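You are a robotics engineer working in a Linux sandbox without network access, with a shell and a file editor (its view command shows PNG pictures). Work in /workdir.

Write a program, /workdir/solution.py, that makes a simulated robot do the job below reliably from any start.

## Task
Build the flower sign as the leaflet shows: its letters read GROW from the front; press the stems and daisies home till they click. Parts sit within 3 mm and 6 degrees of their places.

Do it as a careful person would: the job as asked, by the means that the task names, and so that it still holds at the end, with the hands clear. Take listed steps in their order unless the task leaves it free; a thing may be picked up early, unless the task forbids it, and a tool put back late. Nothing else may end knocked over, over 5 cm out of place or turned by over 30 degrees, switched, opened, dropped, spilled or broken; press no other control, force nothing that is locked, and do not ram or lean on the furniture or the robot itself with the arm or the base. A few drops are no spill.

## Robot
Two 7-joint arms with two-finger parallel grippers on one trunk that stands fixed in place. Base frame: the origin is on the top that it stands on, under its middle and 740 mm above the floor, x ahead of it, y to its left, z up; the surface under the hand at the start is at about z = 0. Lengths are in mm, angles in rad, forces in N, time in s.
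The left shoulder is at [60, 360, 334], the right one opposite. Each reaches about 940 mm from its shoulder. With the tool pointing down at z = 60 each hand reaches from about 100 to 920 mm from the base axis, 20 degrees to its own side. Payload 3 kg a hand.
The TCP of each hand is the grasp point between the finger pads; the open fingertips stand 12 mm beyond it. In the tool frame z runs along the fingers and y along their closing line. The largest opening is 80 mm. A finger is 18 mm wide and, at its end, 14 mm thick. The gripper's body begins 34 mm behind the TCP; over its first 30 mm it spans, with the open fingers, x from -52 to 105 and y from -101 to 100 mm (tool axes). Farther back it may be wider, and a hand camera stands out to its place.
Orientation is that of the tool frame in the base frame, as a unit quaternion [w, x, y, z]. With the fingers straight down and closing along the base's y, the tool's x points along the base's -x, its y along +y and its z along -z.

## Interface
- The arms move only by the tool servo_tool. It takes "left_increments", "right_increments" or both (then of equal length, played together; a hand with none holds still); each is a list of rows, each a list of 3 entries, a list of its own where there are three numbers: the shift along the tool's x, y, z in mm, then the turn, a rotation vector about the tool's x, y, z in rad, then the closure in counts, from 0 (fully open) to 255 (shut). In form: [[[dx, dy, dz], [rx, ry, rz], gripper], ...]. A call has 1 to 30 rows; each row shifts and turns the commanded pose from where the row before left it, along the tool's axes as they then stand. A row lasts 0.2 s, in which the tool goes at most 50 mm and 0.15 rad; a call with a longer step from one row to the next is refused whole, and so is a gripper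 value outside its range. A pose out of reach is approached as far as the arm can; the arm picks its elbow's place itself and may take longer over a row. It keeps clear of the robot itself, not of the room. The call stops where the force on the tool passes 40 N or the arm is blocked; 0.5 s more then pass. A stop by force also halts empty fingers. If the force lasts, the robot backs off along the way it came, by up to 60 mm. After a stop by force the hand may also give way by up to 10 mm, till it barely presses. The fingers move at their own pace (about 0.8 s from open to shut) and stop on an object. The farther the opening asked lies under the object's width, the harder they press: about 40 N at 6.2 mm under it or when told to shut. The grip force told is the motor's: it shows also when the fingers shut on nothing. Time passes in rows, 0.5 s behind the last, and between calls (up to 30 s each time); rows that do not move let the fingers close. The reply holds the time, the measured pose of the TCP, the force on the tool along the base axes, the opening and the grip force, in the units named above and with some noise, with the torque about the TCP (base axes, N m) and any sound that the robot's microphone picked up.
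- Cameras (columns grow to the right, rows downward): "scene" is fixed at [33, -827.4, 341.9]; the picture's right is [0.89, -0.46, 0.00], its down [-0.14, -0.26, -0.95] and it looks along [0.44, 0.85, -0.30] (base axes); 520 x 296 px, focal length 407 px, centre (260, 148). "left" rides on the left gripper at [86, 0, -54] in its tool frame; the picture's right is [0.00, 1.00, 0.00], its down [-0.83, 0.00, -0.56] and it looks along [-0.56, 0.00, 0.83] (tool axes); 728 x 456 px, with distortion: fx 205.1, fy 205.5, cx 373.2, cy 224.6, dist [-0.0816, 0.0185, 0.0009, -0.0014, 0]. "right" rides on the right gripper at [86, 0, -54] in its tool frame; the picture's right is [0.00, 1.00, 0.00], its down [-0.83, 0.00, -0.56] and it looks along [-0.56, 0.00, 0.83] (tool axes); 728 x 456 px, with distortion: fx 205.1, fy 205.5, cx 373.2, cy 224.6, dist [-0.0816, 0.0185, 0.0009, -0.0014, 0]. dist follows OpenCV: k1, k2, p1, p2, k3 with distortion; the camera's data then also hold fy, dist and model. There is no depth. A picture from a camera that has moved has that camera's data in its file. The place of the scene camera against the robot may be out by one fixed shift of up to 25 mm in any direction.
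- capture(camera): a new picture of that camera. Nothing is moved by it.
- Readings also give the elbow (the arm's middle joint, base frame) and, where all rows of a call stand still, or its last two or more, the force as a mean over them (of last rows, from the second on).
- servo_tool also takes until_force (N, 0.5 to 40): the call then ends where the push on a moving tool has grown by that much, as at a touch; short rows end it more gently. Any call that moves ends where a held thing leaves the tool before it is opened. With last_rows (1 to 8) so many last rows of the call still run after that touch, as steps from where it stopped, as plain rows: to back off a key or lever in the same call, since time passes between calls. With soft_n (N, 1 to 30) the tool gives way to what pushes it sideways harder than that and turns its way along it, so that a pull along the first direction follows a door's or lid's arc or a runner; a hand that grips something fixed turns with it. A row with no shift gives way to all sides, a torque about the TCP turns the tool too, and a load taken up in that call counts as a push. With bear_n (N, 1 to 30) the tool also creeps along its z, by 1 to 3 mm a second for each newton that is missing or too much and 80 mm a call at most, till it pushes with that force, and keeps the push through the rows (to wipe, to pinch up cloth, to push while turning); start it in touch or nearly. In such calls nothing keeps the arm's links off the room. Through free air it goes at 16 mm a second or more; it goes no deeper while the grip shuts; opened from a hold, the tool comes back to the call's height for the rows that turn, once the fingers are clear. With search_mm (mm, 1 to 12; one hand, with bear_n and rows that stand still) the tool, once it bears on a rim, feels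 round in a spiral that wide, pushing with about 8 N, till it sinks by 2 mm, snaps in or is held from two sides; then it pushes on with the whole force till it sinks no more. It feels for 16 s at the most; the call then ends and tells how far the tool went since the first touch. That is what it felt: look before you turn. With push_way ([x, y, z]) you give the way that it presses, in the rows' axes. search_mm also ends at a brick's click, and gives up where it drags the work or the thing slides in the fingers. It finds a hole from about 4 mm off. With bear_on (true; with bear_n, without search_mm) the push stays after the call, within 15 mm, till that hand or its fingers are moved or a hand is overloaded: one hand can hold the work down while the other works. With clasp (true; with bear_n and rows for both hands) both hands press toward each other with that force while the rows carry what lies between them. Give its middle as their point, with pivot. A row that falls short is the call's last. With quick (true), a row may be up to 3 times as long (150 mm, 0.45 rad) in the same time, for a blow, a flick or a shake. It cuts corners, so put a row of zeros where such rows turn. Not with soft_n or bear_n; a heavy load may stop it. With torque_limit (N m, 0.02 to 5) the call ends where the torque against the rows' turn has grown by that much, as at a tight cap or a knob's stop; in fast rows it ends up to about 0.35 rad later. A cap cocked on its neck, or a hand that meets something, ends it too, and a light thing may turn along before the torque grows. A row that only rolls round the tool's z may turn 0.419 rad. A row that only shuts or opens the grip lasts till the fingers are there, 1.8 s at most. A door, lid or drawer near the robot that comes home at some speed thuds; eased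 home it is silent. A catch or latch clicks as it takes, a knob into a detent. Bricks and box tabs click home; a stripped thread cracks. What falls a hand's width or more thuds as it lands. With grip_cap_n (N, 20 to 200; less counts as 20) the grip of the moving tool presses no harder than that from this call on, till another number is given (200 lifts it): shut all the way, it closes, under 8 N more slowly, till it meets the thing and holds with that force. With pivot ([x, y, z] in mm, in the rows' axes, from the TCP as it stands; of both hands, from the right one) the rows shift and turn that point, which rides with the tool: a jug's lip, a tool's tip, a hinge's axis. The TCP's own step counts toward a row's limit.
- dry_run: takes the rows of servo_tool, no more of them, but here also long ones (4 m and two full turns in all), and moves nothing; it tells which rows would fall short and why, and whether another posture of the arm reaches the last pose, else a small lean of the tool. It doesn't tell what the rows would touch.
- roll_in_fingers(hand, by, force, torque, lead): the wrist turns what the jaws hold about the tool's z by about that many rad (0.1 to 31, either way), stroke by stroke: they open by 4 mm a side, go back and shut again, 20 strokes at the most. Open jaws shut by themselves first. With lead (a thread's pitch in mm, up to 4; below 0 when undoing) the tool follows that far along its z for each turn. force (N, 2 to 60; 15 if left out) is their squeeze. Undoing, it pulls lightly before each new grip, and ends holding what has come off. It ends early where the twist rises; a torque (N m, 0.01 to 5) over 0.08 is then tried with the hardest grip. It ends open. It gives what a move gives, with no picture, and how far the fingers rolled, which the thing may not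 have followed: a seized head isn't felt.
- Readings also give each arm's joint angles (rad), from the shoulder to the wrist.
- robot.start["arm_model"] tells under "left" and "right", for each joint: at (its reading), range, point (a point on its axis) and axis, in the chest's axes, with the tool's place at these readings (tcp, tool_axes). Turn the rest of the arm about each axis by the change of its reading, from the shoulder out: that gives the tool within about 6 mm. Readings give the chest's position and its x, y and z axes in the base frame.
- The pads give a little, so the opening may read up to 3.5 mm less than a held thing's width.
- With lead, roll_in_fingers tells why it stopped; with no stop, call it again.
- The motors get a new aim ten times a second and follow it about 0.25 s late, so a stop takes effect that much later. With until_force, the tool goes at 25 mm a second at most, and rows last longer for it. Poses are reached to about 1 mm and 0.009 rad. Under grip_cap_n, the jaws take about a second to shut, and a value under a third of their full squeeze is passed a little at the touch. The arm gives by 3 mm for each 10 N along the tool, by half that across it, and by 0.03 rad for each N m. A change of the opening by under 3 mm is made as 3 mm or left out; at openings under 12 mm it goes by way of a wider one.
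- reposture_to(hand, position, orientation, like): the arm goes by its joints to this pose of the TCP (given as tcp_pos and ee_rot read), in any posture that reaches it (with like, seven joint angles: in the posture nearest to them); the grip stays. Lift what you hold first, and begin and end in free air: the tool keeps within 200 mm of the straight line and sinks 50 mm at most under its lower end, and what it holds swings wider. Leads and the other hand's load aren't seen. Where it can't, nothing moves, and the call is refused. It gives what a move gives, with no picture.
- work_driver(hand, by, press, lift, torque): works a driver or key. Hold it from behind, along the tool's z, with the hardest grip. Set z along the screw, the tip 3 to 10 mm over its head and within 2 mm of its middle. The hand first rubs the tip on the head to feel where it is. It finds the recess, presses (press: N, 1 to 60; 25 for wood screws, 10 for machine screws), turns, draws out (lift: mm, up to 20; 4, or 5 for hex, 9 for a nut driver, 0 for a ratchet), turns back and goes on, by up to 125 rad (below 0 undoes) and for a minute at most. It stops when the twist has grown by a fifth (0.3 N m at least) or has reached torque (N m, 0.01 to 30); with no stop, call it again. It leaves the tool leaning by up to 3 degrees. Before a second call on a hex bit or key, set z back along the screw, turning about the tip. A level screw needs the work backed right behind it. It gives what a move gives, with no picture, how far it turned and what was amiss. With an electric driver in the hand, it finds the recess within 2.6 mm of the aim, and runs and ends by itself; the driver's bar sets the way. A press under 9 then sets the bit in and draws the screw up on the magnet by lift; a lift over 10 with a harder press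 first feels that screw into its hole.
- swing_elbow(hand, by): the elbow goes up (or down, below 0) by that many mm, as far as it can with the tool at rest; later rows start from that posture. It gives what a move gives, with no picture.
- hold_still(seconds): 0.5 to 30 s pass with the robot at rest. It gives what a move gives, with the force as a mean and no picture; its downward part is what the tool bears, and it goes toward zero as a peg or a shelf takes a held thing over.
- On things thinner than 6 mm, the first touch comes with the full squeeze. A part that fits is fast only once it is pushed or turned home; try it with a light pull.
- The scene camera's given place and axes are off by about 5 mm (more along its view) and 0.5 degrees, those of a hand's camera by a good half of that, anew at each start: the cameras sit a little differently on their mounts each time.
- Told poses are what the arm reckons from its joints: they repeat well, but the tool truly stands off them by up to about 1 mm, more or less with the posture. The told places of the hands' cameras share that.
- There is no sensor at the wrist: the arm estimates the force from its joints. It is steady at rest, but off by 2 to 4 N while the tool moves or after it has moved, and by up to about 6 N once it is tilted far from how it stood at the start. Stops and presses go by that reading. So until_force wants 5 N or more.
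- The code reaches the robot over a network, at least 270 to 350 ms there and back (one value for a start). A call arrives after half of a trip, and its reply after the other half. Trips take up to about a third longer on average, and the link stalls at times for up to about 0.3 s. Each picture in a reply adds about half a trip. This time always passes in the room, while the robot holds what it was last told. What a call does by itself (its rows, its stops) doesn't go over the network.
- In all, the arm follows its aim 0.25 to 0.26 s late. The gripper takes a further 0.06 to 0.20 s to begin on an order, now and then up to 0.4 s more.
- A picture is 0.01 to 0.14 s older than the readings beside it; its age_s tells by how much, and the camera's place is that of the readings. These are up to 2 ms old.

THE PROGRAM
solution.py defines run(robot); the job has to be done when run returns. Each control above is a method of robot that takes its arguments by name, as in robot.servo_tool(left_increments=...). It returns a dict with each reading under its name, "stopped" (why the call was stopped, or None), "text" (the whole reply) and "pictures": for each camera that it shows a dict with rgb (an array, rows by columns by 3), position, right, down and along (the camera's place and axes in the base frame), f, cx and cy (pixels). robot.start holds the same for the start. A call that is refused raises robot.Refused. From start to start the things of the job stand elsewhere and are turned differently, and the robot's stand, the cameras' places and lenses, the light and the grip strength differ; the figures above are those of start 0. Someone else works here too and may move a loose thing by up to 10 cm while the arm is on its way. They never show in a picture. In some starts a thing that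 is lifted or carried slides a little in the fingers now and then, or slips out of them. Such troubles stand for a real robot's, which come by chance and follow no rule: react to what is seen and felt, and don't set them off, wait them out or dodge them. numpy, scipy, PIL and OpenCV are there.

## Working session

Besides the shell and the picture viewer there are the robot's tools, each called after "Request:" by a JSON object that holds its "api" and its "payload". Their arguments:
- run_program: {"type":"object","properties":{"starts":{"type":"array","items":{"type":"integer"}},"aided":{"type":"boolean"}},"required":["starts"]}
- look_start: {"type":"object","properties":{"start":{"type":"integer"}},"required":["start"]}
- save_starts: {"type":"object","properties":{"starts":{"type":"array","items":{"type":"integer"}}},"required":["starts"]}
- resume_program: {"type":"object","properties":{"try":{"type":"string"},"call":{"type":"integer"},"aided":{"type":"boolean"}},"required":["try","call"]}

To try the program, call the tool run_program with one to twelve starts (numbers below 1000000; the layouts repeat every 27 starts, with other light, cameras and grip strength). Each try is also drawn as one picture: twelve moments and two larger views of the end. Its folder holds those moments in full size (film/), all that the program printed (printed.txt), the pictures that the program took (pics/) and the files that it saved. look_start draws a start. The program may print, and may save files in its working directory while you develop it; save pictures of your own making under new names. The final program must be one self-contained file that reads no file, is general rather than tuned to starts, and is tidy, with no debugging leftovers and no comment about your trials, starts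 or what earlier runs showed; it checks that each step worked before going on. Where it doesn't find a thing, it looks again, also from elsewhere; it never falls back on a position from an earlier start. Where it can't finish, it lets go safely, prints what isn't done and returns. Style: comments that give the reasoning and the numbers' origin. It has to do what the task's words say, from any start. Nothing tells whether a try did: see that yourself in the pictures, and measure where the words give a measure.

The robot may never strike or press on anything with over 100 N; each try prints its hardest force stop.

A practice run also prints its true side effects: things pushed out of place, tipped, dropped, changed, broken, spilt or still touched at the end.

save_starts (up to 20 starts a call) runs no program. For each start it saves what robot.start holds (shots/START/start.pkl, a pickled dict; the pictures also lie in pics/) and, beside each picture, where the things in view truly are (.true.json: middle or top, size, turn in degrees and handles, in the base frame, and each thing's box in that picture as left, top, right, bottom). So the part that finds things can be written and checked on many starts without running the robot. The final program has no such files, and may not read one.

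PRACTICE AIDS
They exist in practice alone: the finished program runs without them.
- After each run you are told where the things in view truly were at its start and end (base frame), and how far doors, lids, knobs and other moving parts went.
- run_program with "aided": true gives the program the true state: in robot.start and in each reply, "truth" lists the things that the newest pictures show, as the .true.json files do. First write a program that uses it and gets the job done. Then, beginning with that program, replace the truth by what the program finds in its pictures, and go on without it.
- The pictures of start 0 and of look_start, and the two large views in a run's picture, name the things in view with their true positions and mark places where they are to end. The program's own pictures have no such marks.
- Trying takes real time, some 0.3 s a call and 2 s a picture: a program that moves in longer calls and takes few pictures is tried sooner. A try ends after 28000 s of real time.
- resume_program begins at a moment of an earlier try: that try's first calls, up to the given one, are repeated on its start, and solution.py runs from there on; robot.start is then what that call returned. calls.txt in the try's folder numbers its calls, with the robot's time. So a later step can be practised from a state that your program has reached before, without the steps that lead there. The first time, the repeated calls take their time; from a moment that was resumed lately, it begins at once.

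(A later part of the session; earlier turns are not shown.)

```bash
cd /workdir; cat src/10_poses.py src/20_kinematics.py src/30_room.py src/35_shapes.py
```

```text
import contextlib
import functools
import itertools
from collections import namedtuple

import cv2
import numpy as np
from scipy.optimize import least_squares
from scipy.sparse.csgraph import dijkstra
from scipy.spatial.transform import Rotation

SIDES = ("left", "right")
OTHER = {"left": "right", "right": "left"}


class Trouble(Exception):
    """A step did not work; its text says what was seen or felt."""


# --------------------------------------------------------------------------------------------
# Poses are 4 x 4 matrices, in mm and rad.
# --------------------------------------------------------------------------------------------

X, Y, Z = np.eye(3)
DOWN = np.diag([-1.0, 1.0, -1.0, 1.0])  # fingers straight down, closing along y


def shift(x=0.0, y=0.0, z=0.0):
    pose = np.eye(4)
    pose[:3, 3] = x, y, z
    return pose


def turn(vector):
    pose = np.eye(4)
    pose[:3, :3] = cv2.Rodrigues(np.asarray(vector, float))[0]
    return pose


def spins(count):
    return np.array([turn(2 * np.pi * i / count * Z) for i in range(count)])


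def inv(pose):
    return np.linalg.inv(pose)


def apply(pose, points):
    return np.asarray(points, float) @ pose[:3, :3].T + pose[:3, 3]


def turn_vector(pose):
    return Rotation.from_matrix(pose[..., :3, :3]).as_rotvec()


def heading(pose):
    return np.arctan2(pose[1, 0], pose[0, 0])


def on_table(x, y, yaw, z=0.0):
    return shift(x, y, z) @ turn(yaw * Z)


def dot(a, b):
    return np.einsum("...i,...i", a, b)


def norm(vectors):
    return np.sqrt(dot(vectors, vectors))


def unit(vectors):
    return vectors / np.maximum(norm(vectors), 1e-9)[..., None]


def between(a, b, part):
    """The pose that far along the straight way from a to b."""
    pose = a @ turn(part * turn_vector(inv(a) @ b))
    pose[:3, 3] = a[:3, 3] + part * (b[:3, 3] - a[:3, 3])
    return pose


def apart(a, b):
    """Distance and angle between two poses."""
    return norm(a[:3, 3] - b[:3, 3]), norm(turn_vector(inv(a) @ b))


def nearest(poses, pose):
    """That of the poses which is turned the least against the pose."""
    return poses[np.argmin(norm(turn_vector(inv(pose) @ poses)))]


# --------------------------------------------------------------------------------------------
# Kinematics. The joint axes in robot.start["arm_model"] are those of a Franka arm; these are its
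# link lengths as modified Denavit-Hartenberg rows (a, d, sine of the twist).
# --------------------------------------------------------------------------------------------

LINKS = [(0, 334, 0), (0, 0, -1), (0, 316, 1), (82.5, 0, 1), (-82.5, 384, -1), (0, 0, 1), (88, 0, 1)]
TOOL = shift(z=207) @ np.diag([-1.0, -1.0, 1.0, 1.0])
FOOT = {"left": shift(60, 360), "right": shift(60, -360)}
# Link angle = reading * SIGN + ZERO.
SIGN = {"left": np.array([-1.0, 1, -1, -1, -1, -1, -1]), "right": np.array([1.0, 1, 1, -1, 1, -1, 1])}
ZERO = np.array([0, 0, 0, 0, 0, np.pi, 0])
LOWEST = np.array([-2.862, -1.728, -2.862, 0.105, -2.862, -0.576, -3.648])
HIGHEST = np.array([2.862, 1.728, 2.862, 3.037, 2.862, 3.124, 2.077])
ROLLS = np.linspace(LOWEST[6] + 0.1, HIGHEST[6] - 0.1, 64)  # the spare freedom, in 5 degree steps


def link_frames(side, postures):
    """For each posture the frames of the foot, of the seven links and of the tool."""
    angles = np.atleast_2d(postures) * SIGN[side] + ZERO
    frames = np.empty((len(angles), 9, 4, 4))
    frames[:, 0] = FOOT[side]
    for i, (a, d, twist) in enumerate(LINKS):
        joint = np.tile(np.eye(4), (len(angles), 1, 1))
        joint[:, 0, 0] = joint[:, 1, 1] = np.cos(angles[:, i])
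        joint[:, 1, 0] = np.sin(angles[:, i])
        joint[:, 0, 1] = -joint[:, 1, 0]
        flat = 1 - abs(twist)
        link = np.array([[1, 0, 0, a], [0, flat, -twist, -twist * d], [0, twist, flat, flat * d], [0, 0, 0, 1]])
        frames[:, i + 1] = frames[:, i] @ link @ joint
    frames[:, 8] = frames[:, 7] @ TOOL
    return frames


def tool_pose(side, posture):
    return link_frames(side, posture)[0, 8]


def joint_room(postures):
    return np.minimum(postures - LOWEST, HIGHEST - postures)


def postures_for(side, poses):
    """All postures that reach the tool poses, and for each the number of its pose.

    With the last joint given, the wrist's middle is known; its distance from the shoulder gives
    the elbow's angle, and the wrist and the shoulder then have two solutions each.
    """
    flange = inv(FOOT[side] @ shift(z=LINKS[0][1])) @ np.asarray(poses) @ inv(TOOL)
    number = np.repeat(np.arange(len(flange)), len(ROLLS))
    t7 = np.tile(ROLLS * SIGN[side][6], len(flange))[:, None]
    x7, y7, z7, origin = np.moveaxis(flange[number, :3], 2, 0)
    x6, y6 = np.cos(t7) * x7 - np.sin(t7) * y7, -z7
    wrist = origin - 88 * x6
    upper, fore = np.hypot(316, 82.5), np.hypot(384, 82.5)
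    found = []
    with np.errstate(invalid="ignore", divide="ignore"):
        t4 = -np.arccos((dot(wrist, wrist) - upper ** 2 - fore ** 2) / (2 * upper * fore))[:, None]
        t4 -= np.arctan(82.5 / 316) + np.arctan(82.5 / 384)
        across = 316 * np.sin(t4) + 82.5 * np.cos(t4) - 82.5  # the wrist in the elbow's axes
        along = 316 * np.cos(t4) - 82.5 * np.sin(t4) + 384
        u, v = dot(wrist, x6)[:, None], dot(wrist, y6)[:, None]
        for wrist_way, shoulder_way in itertools.product((1, -1), repeat=2):
            t6 = np.arctan2(u, v) + wrist_way * np.arccos(along / np.hypot(u, v))
            x5, z5 = np.cos(t6) * x6 - np.sin(t6) * y6, np.sin(t6) * x6 + np.cos(t6) * y6
            x4 = (wrist - along * z5) / across
            t5 = np.arctan2(-dot(x5, np.cross(x4, z5)), dot(x5, x4))
            x3, z3 = np.cos(t4) * x4 - np.sin(t4) * z5, np.sin(t4) * x4 + np.cos(t4) * z5
            t2 = shoulder_way * np.arccos(z3[:, 2])
            t1 = np.arctan2(shoulder_way * z3[:, 1], shoulder_way * z3[:, 0])
            z2 = np.stack([-np.sin(t1), np.cos(t1), 0 * t1], axis=1)
            t3 = np.arctan2(dot(x3, z2), dot(x3, np.cross(z2, z3)))
            found.append(np.column_stack([t1, t2, t3, t4, t5, t6, t7]))
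        postures = ((np.concatenate(found) - ZERO) * SIGN[side] - LOWEST) % (2 * np.pi) + LOWEST
        good = np.all(joint_room(postures) > 0, axis=1)
    return postures[good], np.tile(number, 4)[good]


def follow(side, postures, poses):
    """Where the joints go when each tool is led to a nearby pose with the least joint motion.

    Returns the postures and whether each got there.
    """
    postures = np.array(postures)
    for _ in range(6):
        frames = link_frames(side, postures)
        tool = frames[:, 8]
        # 200 mm a radian makes turns and shifts count about alike.
        miss = np.hstack([(poses[..., :3, 3] - tool[:, :3, 3]) / 200,
                          turn_vector(poses[..., :3, :3] @ tool[:, :3, :3].transpose(0, 2, 1))])
        axes = frames[:, 1:8, :3, 2] * SIGN[side][:, None]
        rates = np.concatenate([np.cross(axes, tool[:, None, :3, 3] - frames[:, 1:8, :3, 3]) / 200, axes], axis=2)
        pull = np.linalg.solve(rates.transpose(0, 2, 1) @ rates + 1e-3 * np.eye(6), miss[..., None])
        postures += np.clip((rates @ pull)[..., 0], -0.3, 0.3)
    return postures, norm(miss) < 2e-3


# --------------------------------------------------------------------------------------------
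# Clearances. A box is a pose whose axes are as long as its half sides; a ball is (x, y, z, r).
# --------------------------------------------------------------------------------------------

FAR = 40.0  # gaps wider than this are not told apart


def boxes(*spans):
    """Boxes from their spans (x0, x1, y0, y1, z0, z1)."""
    spans = np.reshape(np.array(spans, float), (-1, 3, 2))
    return np.reshape([shift(*s.mean(axis=1)) @ np.diag([*(s[:, 1] - s[:, 0]) / 2, 1]) for s in spans], (-1, 4, 4))


def column(radius, height, count=4):
    """So many boxes that together make an upright prism with twice as many sides."""
    side = radius * np.tan(np.pi / 2 / count)
    return spins(2 * count)[:count] @ boxes((-radius, radius, -side, side, 0, height))


def ball_gaps(balls, solids):
    """Gaps (..., box, ball) between balls (..., ball, 4) and boxes (..., box, 4, 4)."""
    halves = norm(np.swapaxes(solids[..., :3, :3], -1, -2))[..., None, :]
    local = (balls[..., None, :, :3] - solids[..., None, :3, 3]) @ (solids[..., :3, :3] / halves)
    return norm(np.maximum(np.abs(local) - halves, 0)) - balls[..., None, :, 3]


def box_gaps(moving, fixed):
    """For each set of boxes in moving the least gap to the fixed ones, by separating axes."""
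    hulls = np.concatenate([moving[..., :3, 3], norm(norm(moving[..., :3, :3]))[..., None]], axis=-1)
    case, j, i = np.nonzero(ball_gaps(hulls, fixed) < FAR)
    a, b = moving[case, i, :3], fixed[j, :3]
    edges = np.concatenate([a[..., :3], b[..., :3]], axis=2)
    ways = unit(edges.transpose(0, 2, 1))
    axes = unit(np.concatenate([ways, np.cross(ways[:, :3, None], ways[:, None, 3:]).reshape(-1, 9, 3)], axis=1))
    gaps = np.abs(axes @ (a - b)[..., 3:])[..., 0] - np.abs(axes @ edges).sum(axis=2)
    least = np.full(len(moving), FAR)
    np.minimum.at(least, case, np.where(norm(axes) > 0.5, gaps, -np.inf).max(axis=1))
    return least


# The gripper in its tool frame, measured from the other hand's pictures: the body in two steps,
# the small box opposite the camera, the camera and its stalk.
PALM = boxes((-22, 22, -101, 101, -50, -34), (-30, 30, -101, 101, -110, -50), (-52, -28, -16, 16, -82, -46),
             (75, 111, -20, 20, -83, -48), (30, 75, -15, 15, -100, -72))
# A finger is 14 mm thick at its end; behind the pad it slants outward by 32 degrees.
FINGER = np.concatenate([boxes((-9.6, 9.6, 0, 14.3, -6, 12)),
                         shift(0, 14.3, -6) @ turn(np.radians(32) * X) @ boxes((-10, 10, -13, 0, -30, 0))])
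# Balls that cover the right arm's links, each in its link's frame: (link, x, y, z, r).
LIMBS = np.array([
    (0, 0, 0, 60, 75), (0, -60, 0, 60, 70), (0, 0, 0, 10, 78),
    (1, 0, -88, 0, 65), (1, 0, -30, 0, 66), (1, 0, 0, -60, 60), (1, 0, 0, -120, 60), (1, 0, 0, -170, 60),
    (2, 0, 0, 30, 66), (2, 0, 0, 88, 65), (2, 0, -60, 20, 57), (2, 0, -120, 0, 57), (2, 0, -170, 0, 57),
    (3, 0, 0, -60, 50), (3, 0, 0, -100, 57), (3, 82, 60, 0, 52), (3, 82, 20, 0, 55),
    (4, 0, 0, 20, 55), (4, 0, 0, 60, 52), (4, -82, 95, 0, 57), (4, -82, 60, 0, 55),
    (5, 0, 55, 0, 55), (5, 0, 75, 0, 50), (5, 0, 0, -220, 57), (5, 0, 50, -180, 50), (5, 0, 80, -140, 30),
    (5, 0, 88, -95, 30), (5, 0, 95, -50, 30),
    (6, 0, 0, 10, 51), (6, 88, 30, 0, 51), (6, 88, -10, 0, 51),
    (7, 0, 0, 70, 44), (7, 0, -40, 70, 25), (7, 0, -70, 70, 22)], float)
LINK = LIMBS[:, 0].astype(int)
# The left arm is the mirror image: that flips z in links 2, 4 and 6, and y in the others.
MIRROR = {"right": 1.0, "left": np.where(np.isin(LINK, (2, 4, 6))[:, None], [1, 1, -1], [1, -1, 1])}
FEET = np.concatenate([FOOT[side] @ boxes((-160, 20, -100, 100, 0, 40), (-130, 0, -75, 75, 40, 125)) for side in SIDES])
# The robot guards itself by shapes of its own, which dry runs show: a drum round each foot, and
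# for a hand these boxes and those of the fingers, each swollen by so many mm.
DRUM_RADIUS, DRUM_HEIGHT = 96.5, 146.0
CORES = boxes((-11.5, 11.5, -93, 93, -61, -47), (-11, 11, -81, 81, -111, -70), (-52, -28, -16, 16, -78, -45),
              (92.5, 98.5, -4.5, 4.5, -77.5, -66), (30, 75, -15, 15, -100, -72))
SWELL = np.array([16, 23, 8, 19.5, 0, 7, 7, 7, 7])
BOX_GRID = np.array(list(itertools.product((-1, 1), np.linspace(-1, 1, 13), (-1, 0, 1), [1]))).T
# What never moves: the table, and the mast between the arms with its foot, its plate and its
# pole, which leans back by 0.225 rad.
FIXED = np.concatenate([boxes((-1500, 1500, -1500, 1500, -100, 0), (-125, 73, -26, 26, 92, 107)), column(48, 92),
                        shift(-3, 0, 107) @ turn(-0.225 * Y) @ column(16, 800)])

# Least gaps in mm: robot to itself, links to things, hand to things on its way and at its work.
SELF_GAP, ARM_GAP, TRAVEL_GAP, WORK_GAP = -10.0, 8.0, 16.0, 1.5
# The shapes only roughly match those of the robot's own guard: it stops a servo move at a gap of
# -10 to 5 mm, where a dry run has the last word, and refuses a change of posture under 14 mm.
SPARE = 14.0 - SELF_GAP


def hand_boxes(opening):
    finger = shift(y=opening / 2) @ FINGER
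    return np.concatenate([PALM, finger, spins(2)[1] @ finger])


def as_guarded(tools, hand):
    """The guard's boxes for a hand and its load at each tool pose, and by how much they are swollen."""
    return tools[:, None] @ np.concatenate([CORES, hand[len(CORES):]]), np.pad(SWELL, (0, len(hand) - len(SWELL)))[:, None]


def drum_gaps(x, y, z):
    """From points to the nearer drum."""
    out, up = np.hypot(x - FOOT["left"][0, 3], np.abs(y) - FOOT["left"][1, 3]) - DRUM_RADIUS, z - DRUM_HEIGHT
    return np.where(np.minimum(out, up) > 0, np.hypot(out, up), np.maximum(out, up))


def drum_slack(tools, hand):
    """The hand's gap to the drums is known to 1.5 mm, so it is used up farther than the other gaps."""
    cores, swell = as_guarded(tools, hand)
    gap = np.min(drum_gaps(*np.moveaxis(cores[..., :3, :] @ BOX_GRID, -2, 0)) - swell, axis=(1, 2))
    return np.minimum(3 * gap + 3, gap + 6)


def limb_balls(side, frames):
    frames = frames[:, LINK]
    middles = (frames[..., :3, :3] @ (LIMBS[:, 1:4] * MIRROR[side])[..., None])[..., 0] + frames[..., :3, 3]
    return np.concatenate([middles, np.broadcast_to(LIMBS[:, 4:], (len(frames), len(LIMBS), 1))], axis=2)


def gaps_between(balls, others):
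    return norm(balls[..., :, None, :3] - others[..., None, :, :3]) - balls[..., :, None, 3] - others[..., None, :, 3]


class Room:
    """What one arm has to keep clear of: the things on the table and the rest of the robot."""

    def __init__(self, side, things, other_posture, other_hand, shunned):
        self.side, self.shunned = side, shunned
        self.things = np.concatenate([FIXED, *things])
        frames = link_frames(OTHER[side], other_posture)
        self.balls = limb_balls(OTHER[side], frames)[0]
        self.solids = frames[0, 8] @ other_hand

    def hand_gap(self, poses, hand):
        """The gap from the hand's boxes to the things, at each tool pose."""
        return box_gaps(np.asarray(poses)[:, None] @ hand, self.things)

    def arm_slack(self, postures, hand):
        """By how much each posture keeps more than the least gaps, that of hand to things aside."""
        frames = link_frames(self.side, postures)
        tools, balls = frames[:, 8], limb_balls(self.side, frames)
        moving, wrist, (cores, swell) = balls[:, LINK >= 2], balls[:, LINK >= 5], as_guarded(tools, hand)
        own = [gaps_between(balls[:, LINK <= 2], wrist), drum_gaps(*np.moveaxis(wrist[..., :3], 2, 0)) - wrist[..., 3] + 5,
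               ball_gaps(balls[:, LINK <= 5], cores) - swell, ball_gaps(self.balls, cores) - swell,
               gaps_between(moving, self.balls), ball_gaps(moving, self.solids) - 5, box_gaps(tools[:, None] @ hand, self.solids) - 8]
        # The gap to things is better known than that to the guard, so a millimetre there counts double.
        slacks = [gaps - SELF_GAP for gaps in own] + [drum_slack(tools, hand), 2 * (ball_gaps(moving, self.things) - ARM_GAP)]
        return np.min([slack.reshape(len(tools), -1).min(axis=1) for slack in slacks], axis=0)

    def travel_slack(self, postures, hand):
        poses = link_frames(self.side, postures)[:, 8]
        return np.minimum(self.arm_slack(postures, hand) - SPARE, self.hand_gap(poses, hand) - TRAVEL_GAP)


# --------------------------------------------------------------------------------------------
# Shapes, for comparing with pictures. A loft is a row of rings of points, closed at both ends,
# with a colour for the first end, for each span between rings and for the last end.
# --------------------------------------------------------------------------------------------

# Colours as the logs of red / green and blue / green, against grey; read off pictures of the kit.
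# Shade and glare move a colour toward grey, so it spreads along that way more than across it.
COLOURS = {"table": (-0.16, 0.22), "blue": (-0.29, 0.28), "green": (-0.37, -0.14), "leaf": (-0.47, -0.42),
           "pink": (0.37, 0.12), "purple": (0.25, 0.46), "yellow": (0.11, -0.58), "amber": (0.21, -0.82),
           "wood": (0.25, -0.28), "clay": (0.54, -0.30), "white": (0.01, -0.01), "dark": (0.24, -0.10)}
# The pictures blur colour more than brightness: what thin or small patches may be taken for.
BLURS_INTO = {"leaf": {"green": 1.0, "yellow": 0.6}, "amber": {"yellow": 1.0, "wood": 0.6}, "clay": {"dark": 0.4, "pink": 0.3},
               "wood": {"yellow": 0.3, "clay": 0.3}}
COLOUR_NUMBER = {name: i for i, name in enumerate(COLOURS)}
HUES = unit(np.array(list(COLOURS.values()), np.float32))
DEPTHS = norm(np.array(list(COLOURS.values()), np.float32))
SPREAD_ALONG = np.where(np.array(list(COLOURS)) == "table", 0.05, 0.06 + 0.1 * DEPTHS).astype(np.float32)
SPREAD_ACROSS = np.where(np.isin(list(COLOURS), ("table", "blue")), 0.03, 0.045 + 0.03 * DEPTHS).astype(np.float32)
PROBES = 100


def loft(rings, *colours):
    return np.array(rings, float), list(colours) if len(colours) > 1 else list(colours) * (len(rings) + 1)


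def moved(pose, body):
    return apply(pose, body[0]), body[1]


def lathe(profile, *colours, sides=32):
    """A round body from points (r, z)."""
    return loft([(spins(sides) @ [r, 0, z, 1])[:, :3] for r, z in profile], *colours)


def block(x0, x1, y0, y1, z0, z1, *colours):
    return loft([[(x0, y0, z), (x1, y0, z), (x1, y1, z), (x0, y1, z)] for z in (z0, z1)], *colours)


def stroke(sections, colour):
    """A letter's stroke from its sections, each an outer and an inner point (x, z, x, z)."""
    y = LETTER_DEPTH / 2
    return loft([[(a, -y, b), (a, y, b), (c, y, d), (c, -y, d)] for a, b, c, d in sections], colour)


def bend(x, z, first, last):
    """Sections round a corner, from and to so many degrees: 18 mm outer radius, 16 mm of stroke."""
    return [(x + 18 * np.cos(a), z + 18 * np.sin(a), x + 2 * np.cos(a), z + 2 * np.sin(a))
            for a in np.radians(np.linspace(first, last, 7))]


class Shape:
    """Triangles, points along the edges that may show as lines, and probes spread over the skin.

    On an angular shape the light also brings out sharp edges between faces of one colour.
    """

    def __init__(self, *lofts, angular=False):
        self.lofts, self.angular = lofts, angular
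        corners, faces, colours = [], [], []
        for rings, names in lofts:
            number = len(corners) + np.arange(rings[..., 0].size).reshape(rings.shape[:2])
            beside = np.roll(number, -1, axis=1)
            spans = [np.column_stack([np.full(len(number[0]) - 2, number[0, 0]), number[0, 2:], number[0, 1:-1]])]
            spans += [np.concatenate([np.column_stack([a, b, d]), np.column_stack([a, d, c])])
                      for a, b, c, d in zip(number, beside, number[1:], beside[1:])]
            spans += [(spans[0] + number[-1, 0] - number[0, 0])[:, ::-1]]
            corners += list(rings.reshape(-1, 3))
            inside_out = np.linalg.det(np.array(corners)[np.concatenate(spans)]).sum() < 0
            for span, name in zip(spans, names):
                faces += list(span[:, ::-1] if inside_out else span)
                colours += [COLOUR_NUMBER[name]] * len(span)
        corners, faces = np.array(corners), np.array(faces)
        self.triangles = corners[faces]
        self.colours = np.array(colours)
        areas = np.cross(self.triangles[:, 1] - self.triangles[:, 0], self.triangles[:, 2] - self.triangles[:, 0]) / 2
        self.normals = unit(areas)
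        self.middle = (corners.min(axis=0) + corners.max(axis=0)) / 2
        self.radius = norm(corners - self.middle).max()

        sides = np.sort(np.stack([faces, np.roll(faces, 1, axis=1)], axis=2).reshape(-1, 2), axis=1)
        order = np.lexsort(sides.T)
        ends, pairs = corners[sides[order[::2]]], order.reshape(-1, 2) // 3
        bent = (dot(*self.normals[pairs.T]) < 0.999) | np.not_equal(*self.colours[pairs.T])
        ends, pairs = ends[bent], pairs[bent]
        counts = np.ceil(norm(ends[:, 1] - ends[:, 0]) / max(1.0, self.radius / 100) + 1e-6).astype(int)
        self.line_faces = np.repeat(pairs, counts, axis=0)
        self.line_steps = np.repeat((ends[:, 1] - ends[:, 0]) / counts[:, None], counts, axis=0)
        along = np.concatenate([np.arange(count) + 0.5 for count in counts])[:, None]
        self.line_points = np.repeat(ends[:, 0], counts, axis=0) + along * self.line_steps

        share = np.cumsum(norm(areas))
        self.probe_faces = np.searchsorted(share, (np.arange(PROBES) + 0.5) / PROBES * share[-1])
        mix = np.random.default_rng(0).dirichlet(np.ones(3), PROBES)
        self.probes = (mix[:, None] @ self.triangles[self.probe_faces])[:, 0]

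    def differ(self, a, b):
        """Whether the faces of these numbers look different."""
        return (self.colours[a] != self.colours[b]) | (self.angular & (dot(self.normals[a], self.normals[b]) < 0.6))

    def first_hits(self, eye, rays):
        """For each unit ray from the eye the face that it meets first (-1: none) and how far off."""
        facing = np.nonzero(dot(self.normals, eye - self.triangles[:, 0]) > 0)[0]
        spokes = (self.triangles[facing] - eye).astype(np.float32)
        walls = np.cross(spokes, np.roll(spokes, 1, axis=1))
        rays = rays.astype(np.float32)
        inside = (rays @ walls[:, 0].T >= 0) & (rays @ walls[:, 1].T >= 0) & (rays @ walls[:, 2].T >= 0)
        ray, face = np.nonzero(inside)
        normals = self.normals[facing[face]]
        far = dot(spokes[face, 0], normals) / np.minimum(dot(rays[ray], normals), -1e-9)
        order = np.argsort(-far)  # so that the nearest is written last
        hits, ranges = np.full(len(rays), -1), np.full(len(rays), np.inf)
        hits[ray[order]], ranges[ray[order]] = facing[face[order]], far[order]
        return hits, ranges
```

```bash
cd /workdir; cat src/40_kit.py src/50_reach.py
```

```text
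# --------------------------------------------------------------------------------------------
# The kit, measured from calibrated pictures. Every frame has z up and its origin at the bottom
# middle (of a letter's body, not its tenons). On plinth and letters x runs the way GROW reads.
# --------------------------------------------------------------------------------------------

PLINTH_TOP = 28.0
STEM_FOOT = 13.0  # height of the floor of a stem's hole
STEM_RADIUS, TIP_RADIUS, TIP_LENGTH = 4.0, 3.0, 8.0
TENON = 11.0
LETTER_HEIGHT, LETTER_DEPTH = 75.0, 18.0
POT_HEIGHT = 28.0
HOLDER_TOP, HOLDER_PLATE = 21.0, 8.0  # the heights at which letters and stems stand in their holders

# A grasp: the tool's pose in the part's frame, the part's width there, and how awkward it is.
Grasp = namedtuple("Grasp", "pose width cost")


def grasps_at(point, width, leans, cost=0.0, spin=0.0, short=0.0):
    """Grasps from above that close along y and lean by so many degrees, the camera's side up.

    Where a part lies on the table the TCP stops short of the point, for the fingertips' sake.
    """
    return [Grasp(shift(*point) @ turn(spin * Z) @ turn(np.radians(lean) * Y) @ DOWN @ shift(z=-short), width, cost)
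            for lean in leans]


def grasps_lying(point, width, depth, spins_of_hand=(0.0,)):
    """Grasps for a part that lies on its side, with the point that deep over what it lies on.

    The fingers come square to it or tilted, and their corners (12 mm on, 10 aside) keep 2 mm clear.
    Those that lean toward the part's top are best for standing it up again.
    """
    grasps = []
    for tilt, way, spin in itertools.product((-45, -35, -20, 0, 20, 40), (1, -1), spins_of_hand):
        short = 12 + 10 * np.tan(np.radians(abs(tilt))) - (depth - 2) / np.cos(np.radians(tilt))
        grasps += grasps_at(point, width, [way * (90 + tilt)], 1.2 + tilt / 90 + 0.4 * (way < 0), spin, max(short, 0))
    return grasps


class Thing:
    """Something on the table, with the boxes that hold it and its pose once that is known.

    Its twins are turns that change its looks only in the details; its rests are the ways it can
    stand or lie, each free to be shifted and turned on the table.
    """

    def __init__(self, name, solids, shape, twins=spins(1)):
        self.name, self.solids, self.shape, self.twins = name, solids, shape, twins
        self.rests = [np.eye(4)]
        self.pose = None
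        self.last_pose = None  # while it is lost from sight

    def middle(self):
        return apply(self.last_pose if self.pose is None else self.pose, self.shape.middle)

    def lose(self):
        if self.pose is not None:
            self.last_pose, self.pose = self.pose, None

    def tipped(self, *turns):
        """Rests on the table after these turns, each given in degrees."""
        poses = [turn(np.radians(degrees)) for degrees in turns]
        return [shift(z=-apply(pose, self.shape.triangles)[..., 2].min()) @ pose for pose in poses]


class Part(Thing):
    """A thing to fit. Its seat is its place in the plinth's frame; spins leave it looking the same."""

    def __init__(self, name, kind, solids, shape, seat, grasps, spin_count, entry):
        super().__init__(name, solids, shape)
        self.kind, self.seat, self.grasps, self.spins = kind, seat, grasps, spins(spin_count)
        self.odd_grasps = []  # more grasps, for when it has fallen over
        self.lays = []  # ways to lay it on the table from which it can be stood up
        self.entry = entry  # how far over its seat the part first meets what it goes into or onto
        self.stem = None  # the stem that it goes onto
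        self.clicks = kind in ("stem", "daisy")
        self.fitted = False
        self.inspected = False  # whether it was seen from near and from two sides since it was found

    def is_upright(self):
        return self.pose[2, 2] > np.cos(0.15)

    def levelled(self, pose):
        """A round part that is tipped, spun so that its y axis is level for the fingers."""
        if self.kind == "letter" or abs(pose[2, 2]) > np.cos(0.15):
            return pose
        return pose @ turn(np.arctan2(pose[2, 1], pose[2, 0]) * Z)


# For each letter: its middle on the plinth, its half width, its colour, its tenons' middles and
# half length, and its strokes.
RING = bend(11, 57, 0, 90) + bend(-11, 57, 90, 180) + bend(-11, 18, 180, 270) + bend(11, 18, 270, 360)
LETTERS = {
    "G": (-108.0, 29.0, "green", [0], 10,
          [[(29, 52.6, 13, 52.6)] + RING + [(29, 41.5, 13, 41.5)], [(-0.5, 26.5, -0.5, 41.5), (14, 26.5, 14, 41.5)]]),
    "R": (-40.5, 27.5, "pink", [-19.5, 19.5], 6,
          [[(-27.5, 0, -11.5, 0), (-27.5, 75, -11.5, 75)], [(27.5, 0, 11.4, 0), (15.3, 28, -2.4, 28)],
           [(-13, 75, -13, 59)] + bend(9.8, 57, 90, 0) + bend(9.8, 45, 0, -90) + [(-13, 27, -13, 43)]]),
    "O": (28.0, 29.0, "yellow", [0], 10, [RING + RING[:1]]),
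    "W": (103.0, 37.5, "blue", [-17, 17], 6,
          [np.array(sections) * [way, 1, way, 1] for way in (1, -1)
           for sections in ([(24.7, 0, 9, 0), (37.5, 75, 22, 75)], [(24.7, 0, 9, 0), (9, 52, -9, 52)])])}


def letter(name):
    x, half_width, colour, tenons, half_tenon, strokes = LETTERS[name]
    symmetric = name in "OW"
    # The pads lie on its faces at the top or at a shoulder, or else on its narrow sides, which
    # lets the hand lean the other way and takes a letter that lies flat.
    top, shoulder = (46, (29, 0, 65)) if name == "W" else (66, (19, 0, 60))
    facings, grasps = np.array([0] if symmetric else [0, np.pi]), []
    for spin in facings:
        grasps += grasps_at((0, 0, top), LETTER_DEPTH, (0, 12, -12, 24, -24, 35, -35, 45, 55), 0.0, spin)
        grasps += grasps_at(apply(turn(spin * Z), shoulder), LETTER_DEPTH, (0, 15, 30, 45, 60, 75, 90), 0.4, spin)
        grasps += grasps_at(apply(turn((spin + np.pi) * Z), shoulder), LETTER_DEPTH, (0, -15, -30, -45), 0.4, spin)
        if name != "W":
            grasps += grasps_at((0, 0, 50), 2 * half_width, (0, 15, -15, 30, -30, 45, 55), 0.8, spin + np.pi / 2)
    shape = Shape(*[stroke(sections, colour) for sections in strokes],
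                  *[block(t - half_tenon, t + half_tenon, -4.5, 4.5, -TENON, 0, "wood") for t in tenons], angular=True)
    solids = boxes((-half_width, half_width, -9, 9, -TENON, LETTER_HEIGHT))
    part = Part(name, "letter", solids, shape, shift(x, 0, PLINTH_TOP), grasps, 2 if symmetric else 1, TENON)
    part.twins = spins(1 if symmetric else 2)
    part.lays = part.tipped(90 * X, -90 * X)
    part.rests = [shift(z=HOLDER_TOP)] + part.lays + part.tipped(90 * Y, -90 * Y, 180 * X)
    for z in {"R": (6, 42, 56), "W": (12, 27, 42, 54)}.get(name, (20, 32, 44, 56)):  # where both sides bear on the pads
        width = 53 + z / 3 if name == "W" else 2 * half_width
        part.odd_grasps += grasps_lying((0, 0, z), width, LETTER_DEPTH / 2, facings + np.pi / 2)
    return part


def stem(name, x, length):
    # 20 mm under the top the pads are on the green part, and the palm is 14 mm over the tip.
    grasps = grasps_at((0, 0, length - 20), 2 * STEM_RADIUS, range(-30, 61, 15))
    neck = length - TIP_LENGTH
    profile = [(STEM_RADIUS - 0.7, 0), (STEM_RADIUS, 0.7), (STEM_RADIUS, neck),
               (TIP_RADIUS, neck), (TIP_RADIUS, length - 0.7), (TIP_RADIUS - 0.7, length)]
    shape = Shape(lathe(profile, *["leaf"] * 4, *["wood"] * 3, sides=16))
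    part = Part(name, "stem", boxes((-4, 4, -4, 4, 0, length)), shape, shift(x, 0, STEM_FOOT), grasps, 24,
                PLINTH_TOP - STEM_FOOT)
    part.length = length
    part.lays = part.tipped(90 * X)
    part.rests = [shift(z=HOLDER_PLATE)] + part.lays
    for z in np.linspace(length - 20, 20, 4):
        part.odd_grasps += grasps_lying((0, 0, z), 2 * STEM_RADIUS, STEM_RADIUS)
    return part


def pot(name, on):
    # Only a hand that leans well over gets past the stem on the way down.
    grasps = grasps_at((0, 0, 25), 35.0, (-30, -15, 0, 15, 30)) + grasps_at((0, 0, 24), 35.0, (38, 45, 52, 60, 68, 76), short=6)
    shape = Shape(lathe([(11.5, 0), (15.3, 19), (17.2, 19), (17.5, POT_HEIGHT), (15, POT_HEIGHT), (5, POT_HEIGHT)],
                        "clay", "clay", "clay", "clay", "clay", "dark", "dark"))
    part = Part(name, "pot", boxes((-17, 17, -17, 17, 0, POT_HEIGHT)), shape, shift(on.seat[0, 3], 0, PLINTH_TOP), grasps,
                48, STEM_FOOT + on.length - PLINTH_TOP)
    part.stem, part.lays = on, part.tipped(78 * X)
    part.rests += part.lays + part.tipped(180 * X)
    part.odd_grasps = grasps_lying((0, 0, 23), 35.0, 12) + grasps_at((0, 0, 14), 35.0, (128, 140, 180, -150), 1.5, short=6)
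    return part


def daisy(colour, on):
    grasps = grasps_at((0, 0, 15), 46.0, (0,)) + grasps_at((0, 0, 17), 46.0, (-24, -15, 15, 30, 45, 52))
    grasps += grasps_at((0, 0, 17), 46.0, (-30, 53), 0.4, short=4)  # with the pads' ends, for right beside an arm's foot
    petal = lathe([(1.8, 4), (3.9, 10), (4.9, 15), (3.8, 19.9), (0.9, 23.4)], colour, sides=8)
    petal = moved(shift(z=14.1) @ np.diag([1, 1, 0.9, 1]) @ turn(np.pi / 2 * Y), petal)
    shape = Shape(lathe([(6.3, 0), (6.3, 11)], "leaf", sides=12), lathe([(6.1, 16.6), (4.9, 17.8), (2.4, 18.6)], "amber", sides=16),
                  *[moved(spin, petal) for spin in spins(10)])
    part = Part(colour + " daisy", "daisy", boxes((-22, 22, -22, 22, 9.5, 18.5), (-6.3, 6.3, -6.3, 6.3, 0, 9.5)), shape,
                on.seat @ shift(z=on.length - TIP_LENGTH), grasps, 40, TIP_LENGTH)
    part.stem, part.twins = on, spins(30)[:3]
    part.rests += part.tipped(38 * X, 180 * X)
    # One that lies on its face is taken by its cup, and let go on its rim so that it tips back onto the cup.
    part.lays = [shift(z=up) @ lay for up in (0, 12, 24) for lay in part.tipped(38 * X, 55 * X, 70 * X)]
    part.odd_grasps = grasps_at((0, 0, 15), 46.0, (-60, -45, -30, 60, 75, 90), 1.0, short=4)
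    for lean in (130, 145, 160, 180, -160, -148):
        part.odd_grasps += grasps_at((0, 0, 3), 12.6, [lean], 1.5, short=12 + (10 * abs(np.sin(np.radians(lean))) - 6) / -np.cos(np.radians(lean)))
    return part


def plinth():
    top = PLINTH_TOP
    slots = [block(x + t - half - 0.5, x + t + half + 0.5, -4.85, 4.85, top, top + 0.02, "dark")
             for x, _, _, tenons, half, _ in LETTERS.values() for t in tenons]
    holes = [moved(shift(x), lathe([(4.3, top), (4.3, top + 0.02)], "dark", sides=16)) for x in (-175, 175)]
    span = (-205, 205, -45, 45, 0, top)
    return Thing("plinth", boxes(span), Shape(block(*span, "wood"), *slots, *holes, angular=True), spins(2))


def letter_holder():
    """A board with two grooves for the tenons."""
    span = (-90, 90, -55, 55, 0, HOLDER_TOP)
    grooves = [block(-88, 88, y - 5.3, y + 5.3, HOLDER_TOP, HOLDER_TOP + 0.02, "dark") for y in (-35, 35)]
    return Thing("letter holder", boxes(span), Shape(block(*span, "wood"), *grooves, angular=True))


def flower_holder():
    """A plate with a bar that has holes for the stems, and two pegs."""
    spans = [(-75, 75, -55, 25, 0, HOLDER_PLATE), (-75, 75, 25, 55, 0, 28),
             (-44.5, -39.5, -30.5, -25.5, 8, 28), (39.5, 44.5, -30.5, -25.5, 8, 28)]
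    holes = [moved(shift(x, 40), lathe([(4.8, 28), (4.8, 28.02)], "dark", sides=16)) for x in (-40, 40)]
    return Thing("flower holder", boxes(*spans), Shape(*[block(*span, "wood") for span in spans], *holes, angular=True), spins(2))


def leaflet():
    """Its board rises at 60 degrees to 265 mm; its stand is 40 mm deep behind that."""
    board = shift(y=-97) @ turn(np.radians(60) * X)
    solids = np.concatenate([board @ boxes((-210, 210, 0, 306, -30, 0)), boxes((-210, 210, 56, 97, 0, 265))])
    return Thing("leaflet", solids, Shape(moved(board, block(-210, 210, 0, 306, -2, 0, "white"))))


class Kit:
    def __init__(self):
        self.plinth, self.leaflet = plinth(), leaflet()
        self.letter_holder, self.flower_holder = letter_holder(), flower_holder()
        self.letters = [letter(name) for name in LETTERS]
        self.stems = [stem("long stem", -175.0, 133.0), stem("short stem", 175.0, 98.0)]
        self.pots = [pot("pot for the long stem", self.stems[0]), pot("pot for the short stem", self.stems[1])]
        self.daisies = [daisy("white", self.stems[0]), daisy("purple", self.stems[1])]
        self.steps = [self.letters, self.stems, self.pots, self.daisies]  # in the leaflet's order
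        self.parts = sum(self.steps, [])
        self.things = [self.plinth, self.letter_holder, self.flower_holder, self.leaflet] + self.parts

    @functools.cache
    def sign_with(self, parts):
        """The plinth and these parts in it as one shape."""
        borne = [moved(part.seat, body) for part in parts for body in part.shape.lofts]
        return Shape(*self.plinth.shape.lofts, *borne, angular=True)

    def solids(self, but=()):
        return [thing.pose @ thing.solids for thing in self.things if thing.pose is not None and thing not in but]


# --------------------------------------------------------------------------------------------
# Choosing postures and the ways between them.
# --------------------------------------------------------------------------------------------

JOINT_MARGIN = 0.05  # rad kept from a joint's end
# A station: the tool's pose at the work, and the free pose and posture from which it goes there.
Station = namedtuple("Station", "cost choice work hover posture")


def posture_cost(side, postures):
    """Low for joints well inside their ranges and an elbow that is up."""
    cramped = np.maximum(0, 1 - joint_room(postures) / 0.45) ** 2
    elbow = link_frames(side, postures)[:, 4, 2, 3]
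    # With the wrist bent past straight the joints run fast, and getting there takes long.
    bent_back = np.clip((0.25 - postures[:, 5]) / 0.25, 0, 1)
    return cramped.sum(axis=1) + np.maximum(0, 600 - elbow) / 400 + 0.4 * bent_back


def best_station(room, works, hovers, costs, hand, load, now):
    """The best of several straight ways from a hover pose to a work pose, or None.

    The hand's gaps to the things are the caller's business. Postures are tried in the order of
    their cost, a few at a time, as checking one takes far longer than finding it.
    """
    if not len(works):
        return None
    for station in room.shunned:
        near = (norm(works[:, :3, 3] - station.work[:3, 3]) < 15) & (norm(turn_vector(inv(station.work) @ works)) < 0.18)
        costs = costs + 2.0 * near
    postures, choice = postures_for(room.side, works)
    cost = costs[choice] + posture_cost(room.side, postures) + 0.04 * norm(postures - now)
    order = np.argsort(cost)
    order = order[joint_room(postures[order]).min(axis=1) > JOINT_MARGIN]
    best = None
    for batch in np.split(order, [n for n in (12, 48, 150, 400, 800, 1600) if n < len(order)]):
        if not len(batch) or best is not None and cost[batch[0]] > best.cost - 0.1:
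            break
        slack = room.arm_slack(postures[batch], hand)
        batch, slack = batch[slack > 0], slack[slack > 0]
        way, cramp, last = postures[batch], 0 * slack, slack
        for part in (0.5, 1.0):
            if not len(batch):
                break
            way, arrived = follow(room.side, way, (1 - part) * works[choice[batch]] + part * hovers[choice[batch]])
            last = room.arm_slack(way, np.concatenate([hand, load]))
            slack = np.minimum(slack, last)
            cramp = np.maximum(cramp, posture_cost(room.side, way) - posture_cost(room.side, postures[batch]))
            keep = arrived & (slack > 0) & (joint_room(way).min(axis=1) > JOINT_MARGIN)
            batch, way, slack, cramp, last = (values[keep] for values in (batch, way, slack, cramp, last))
        if len(batch):
            total = cost[batch] + cramp + np.interp(slack, (0, 8, 15, 30), (7, 4, 1, 0))
            total += np.interp(last - SPARE, (-8, 0, 6), (2, 0.5, 0))
            total += sum(np.exp(-(norm(way - station.posture) / 0.5) ** 2) for station in room.shunned)
            i = np.argmin(total)
            if best is None or total[i] < best.cost:
                k = choice[batch[i]]
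                best = Station(total[i], k, works[k], hovers[k], way[i])
    return best


READY = np.array([0, -0.3, 0, 1.8, 0, 1.6, 0])  # the hand points down, half a metre over the table
SWEEP = np.array([750, 750, 550, 550, 280, 330, 130.0])  # about how many mm the hand goes for a radian of each joint


class WayFinder:
    """Finds postures, joined by straight lines in the joints, that lead from start to goal.

    As things may have been moved, the hand keeps over a height between its ends. Tight ends are
    put up with, but from there the gaps are to widen till they have a berth to spare.
    """

    def __init__(self, room, start, goal, hand, height, widening, berth):
        self.room, self.hand, self.height, self.widening, self.berth = room, hand, height, widening, berth
        self.ends = np.array([start, goal])
        self.tools = link_frames(room.side, self.ends)[:, 8]
        self.slack = room.travel_slack(self.ends, hand)

    def underside(self, poses):
        solids = poses[:, None] @ self.hand
        return np.min(solids[..., 2, 3] - np.abs(solids[..., 2, :3]).sum(axis=-1), axis=1)

    def is_clear(self, postures):
        poses = link_frames(self.room.side, postures)[:, 8]
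        ramps = self.underside(self.tools) + norm(poses[:, None, :2, 3] - self.tools[:, :2, 3]) - 25
        wanted = np.minimum(self.slack - 2, 0) + self.widening * norm((postures[:, None] - self.ends) * SWEEP)
        free = self.room.travel_slack(postures, self.hand) > np.minimum(wanted.min(axis=1), self.berth)
        return free & (self.underside(poses) > np.minimum(ramps.min(axis=1), self.height))

    def reach(self, a, b):
        """How far it is clear from one posture toward another: b itself if all the way."""
        line = np.linspace(a, b, int(norm((b - a) * SWEEP) / 16) + 2)
        for first in range(1, len(line), 20):
            clear = self.is_clear(line[first:first + 20])
            if not clear.all():
                return line[max(first + np.argmin(clear) - 2, 0)]
        return b

    def shortest_through(self, nodes):
        """The shortest way is checked leg by leg, and blocked legs are struck out till one is left."""
        nodes = np.concatenate([self.ends, nodes[self.is_clear(nodes) & (joint_room(nodes).min(axis=1) > 0)]])
        lengths, clear = norm((nodes[:, None] - nodes) * SWEEP) + 150, set()  # each stop counts as 150 mm
        while (came_from := dijkstra(lengths, indices=1, return_predecessors=True)[1])[0] >= 0:
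            way = [0]
            while way[-1] != 1:
                way.append(came_from[way[-1]])
            for i, j in zip(way, way[1:]):
                if (i, j) not in clear and not np.array_equal(self.reach(nodes[i], nodes[j]), nodes[j]):
                    lengths[i, j] = lengths[j, i] = 0
                    break
                clear |= {(i, j), (j, i)}
            else:
                return nodes[way]
        return None

    def grow_trees(self, count):
        """Grows a tree of legs from each end, toward random aims and the other tree, till they meet."""
        random, trees = np.random.default_rng(0), [[[end]] for end in self.ends]
        for _ in range(count):
            trees.reverse()
            aim = trees[0][random.integers(len(trees[0]))][-1] + random.choice([0.3, 0.8]) * random.normal(size=7)
            aim = np.clip(aim, LOWEST + 0.1, HIGHEST - 0.1)
            for tree in trees:
                branch = tree[np.argmin(norm((np.array([branch[-1] for branch in tree]) - aim) * SWEEP))]
                aim = self.reach(branch[-1], aim)
                tree.append(branch + [aim])
            if np.array_equal(trees[0][-1][-1], aim):
                return np.array(trees[0][-1][1:-1] + trees[1][-1][1:])
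        return None

    def way(self, effort):
        """The way, or None. Most lead by the ends lifted straight up, or unfolded toward READY."""
        if self.slack[1] < -SPARE - 2:
            return None
        lifted = [follow(self.room.side, self.ends, shift(z=up) @ self.tools)[0] for up in (70, 160, 260)]
        unfolded = [self.ends + part * (READY - self.ends) * [0, 1, 0, 1, 0, 1, 0] for part in (0.5, 1.0)]
        nodes = np.concatenate(lifted + unfolded + [[READY]])
        way = self.shortest_through(nodes)
        grown = self.grow_trees(effort) if way is None else None
        return way if grown is None else self.shortest_through(np.concatenate([nodes, grown]))


def short_legs(side, a, b):
    """Splits a leg till the tool stays well within what reposture_to allows (200 mm aside, 50 down)."""
    track = link_frames(side, np.linspace(a, b, 15))[:, 8][:, :3, 3]
    aside = norm(track - np.linspace(track[0], track[-1], 15)).max()
    if aside < 150 and track[:, 2].min() > min(track[0, 2], track[-1, 2]) - 35:
        return [b]
    return short_legs(side, a, (a + b) / 2) + short_legs(side, (a + b) / 2, b)
```

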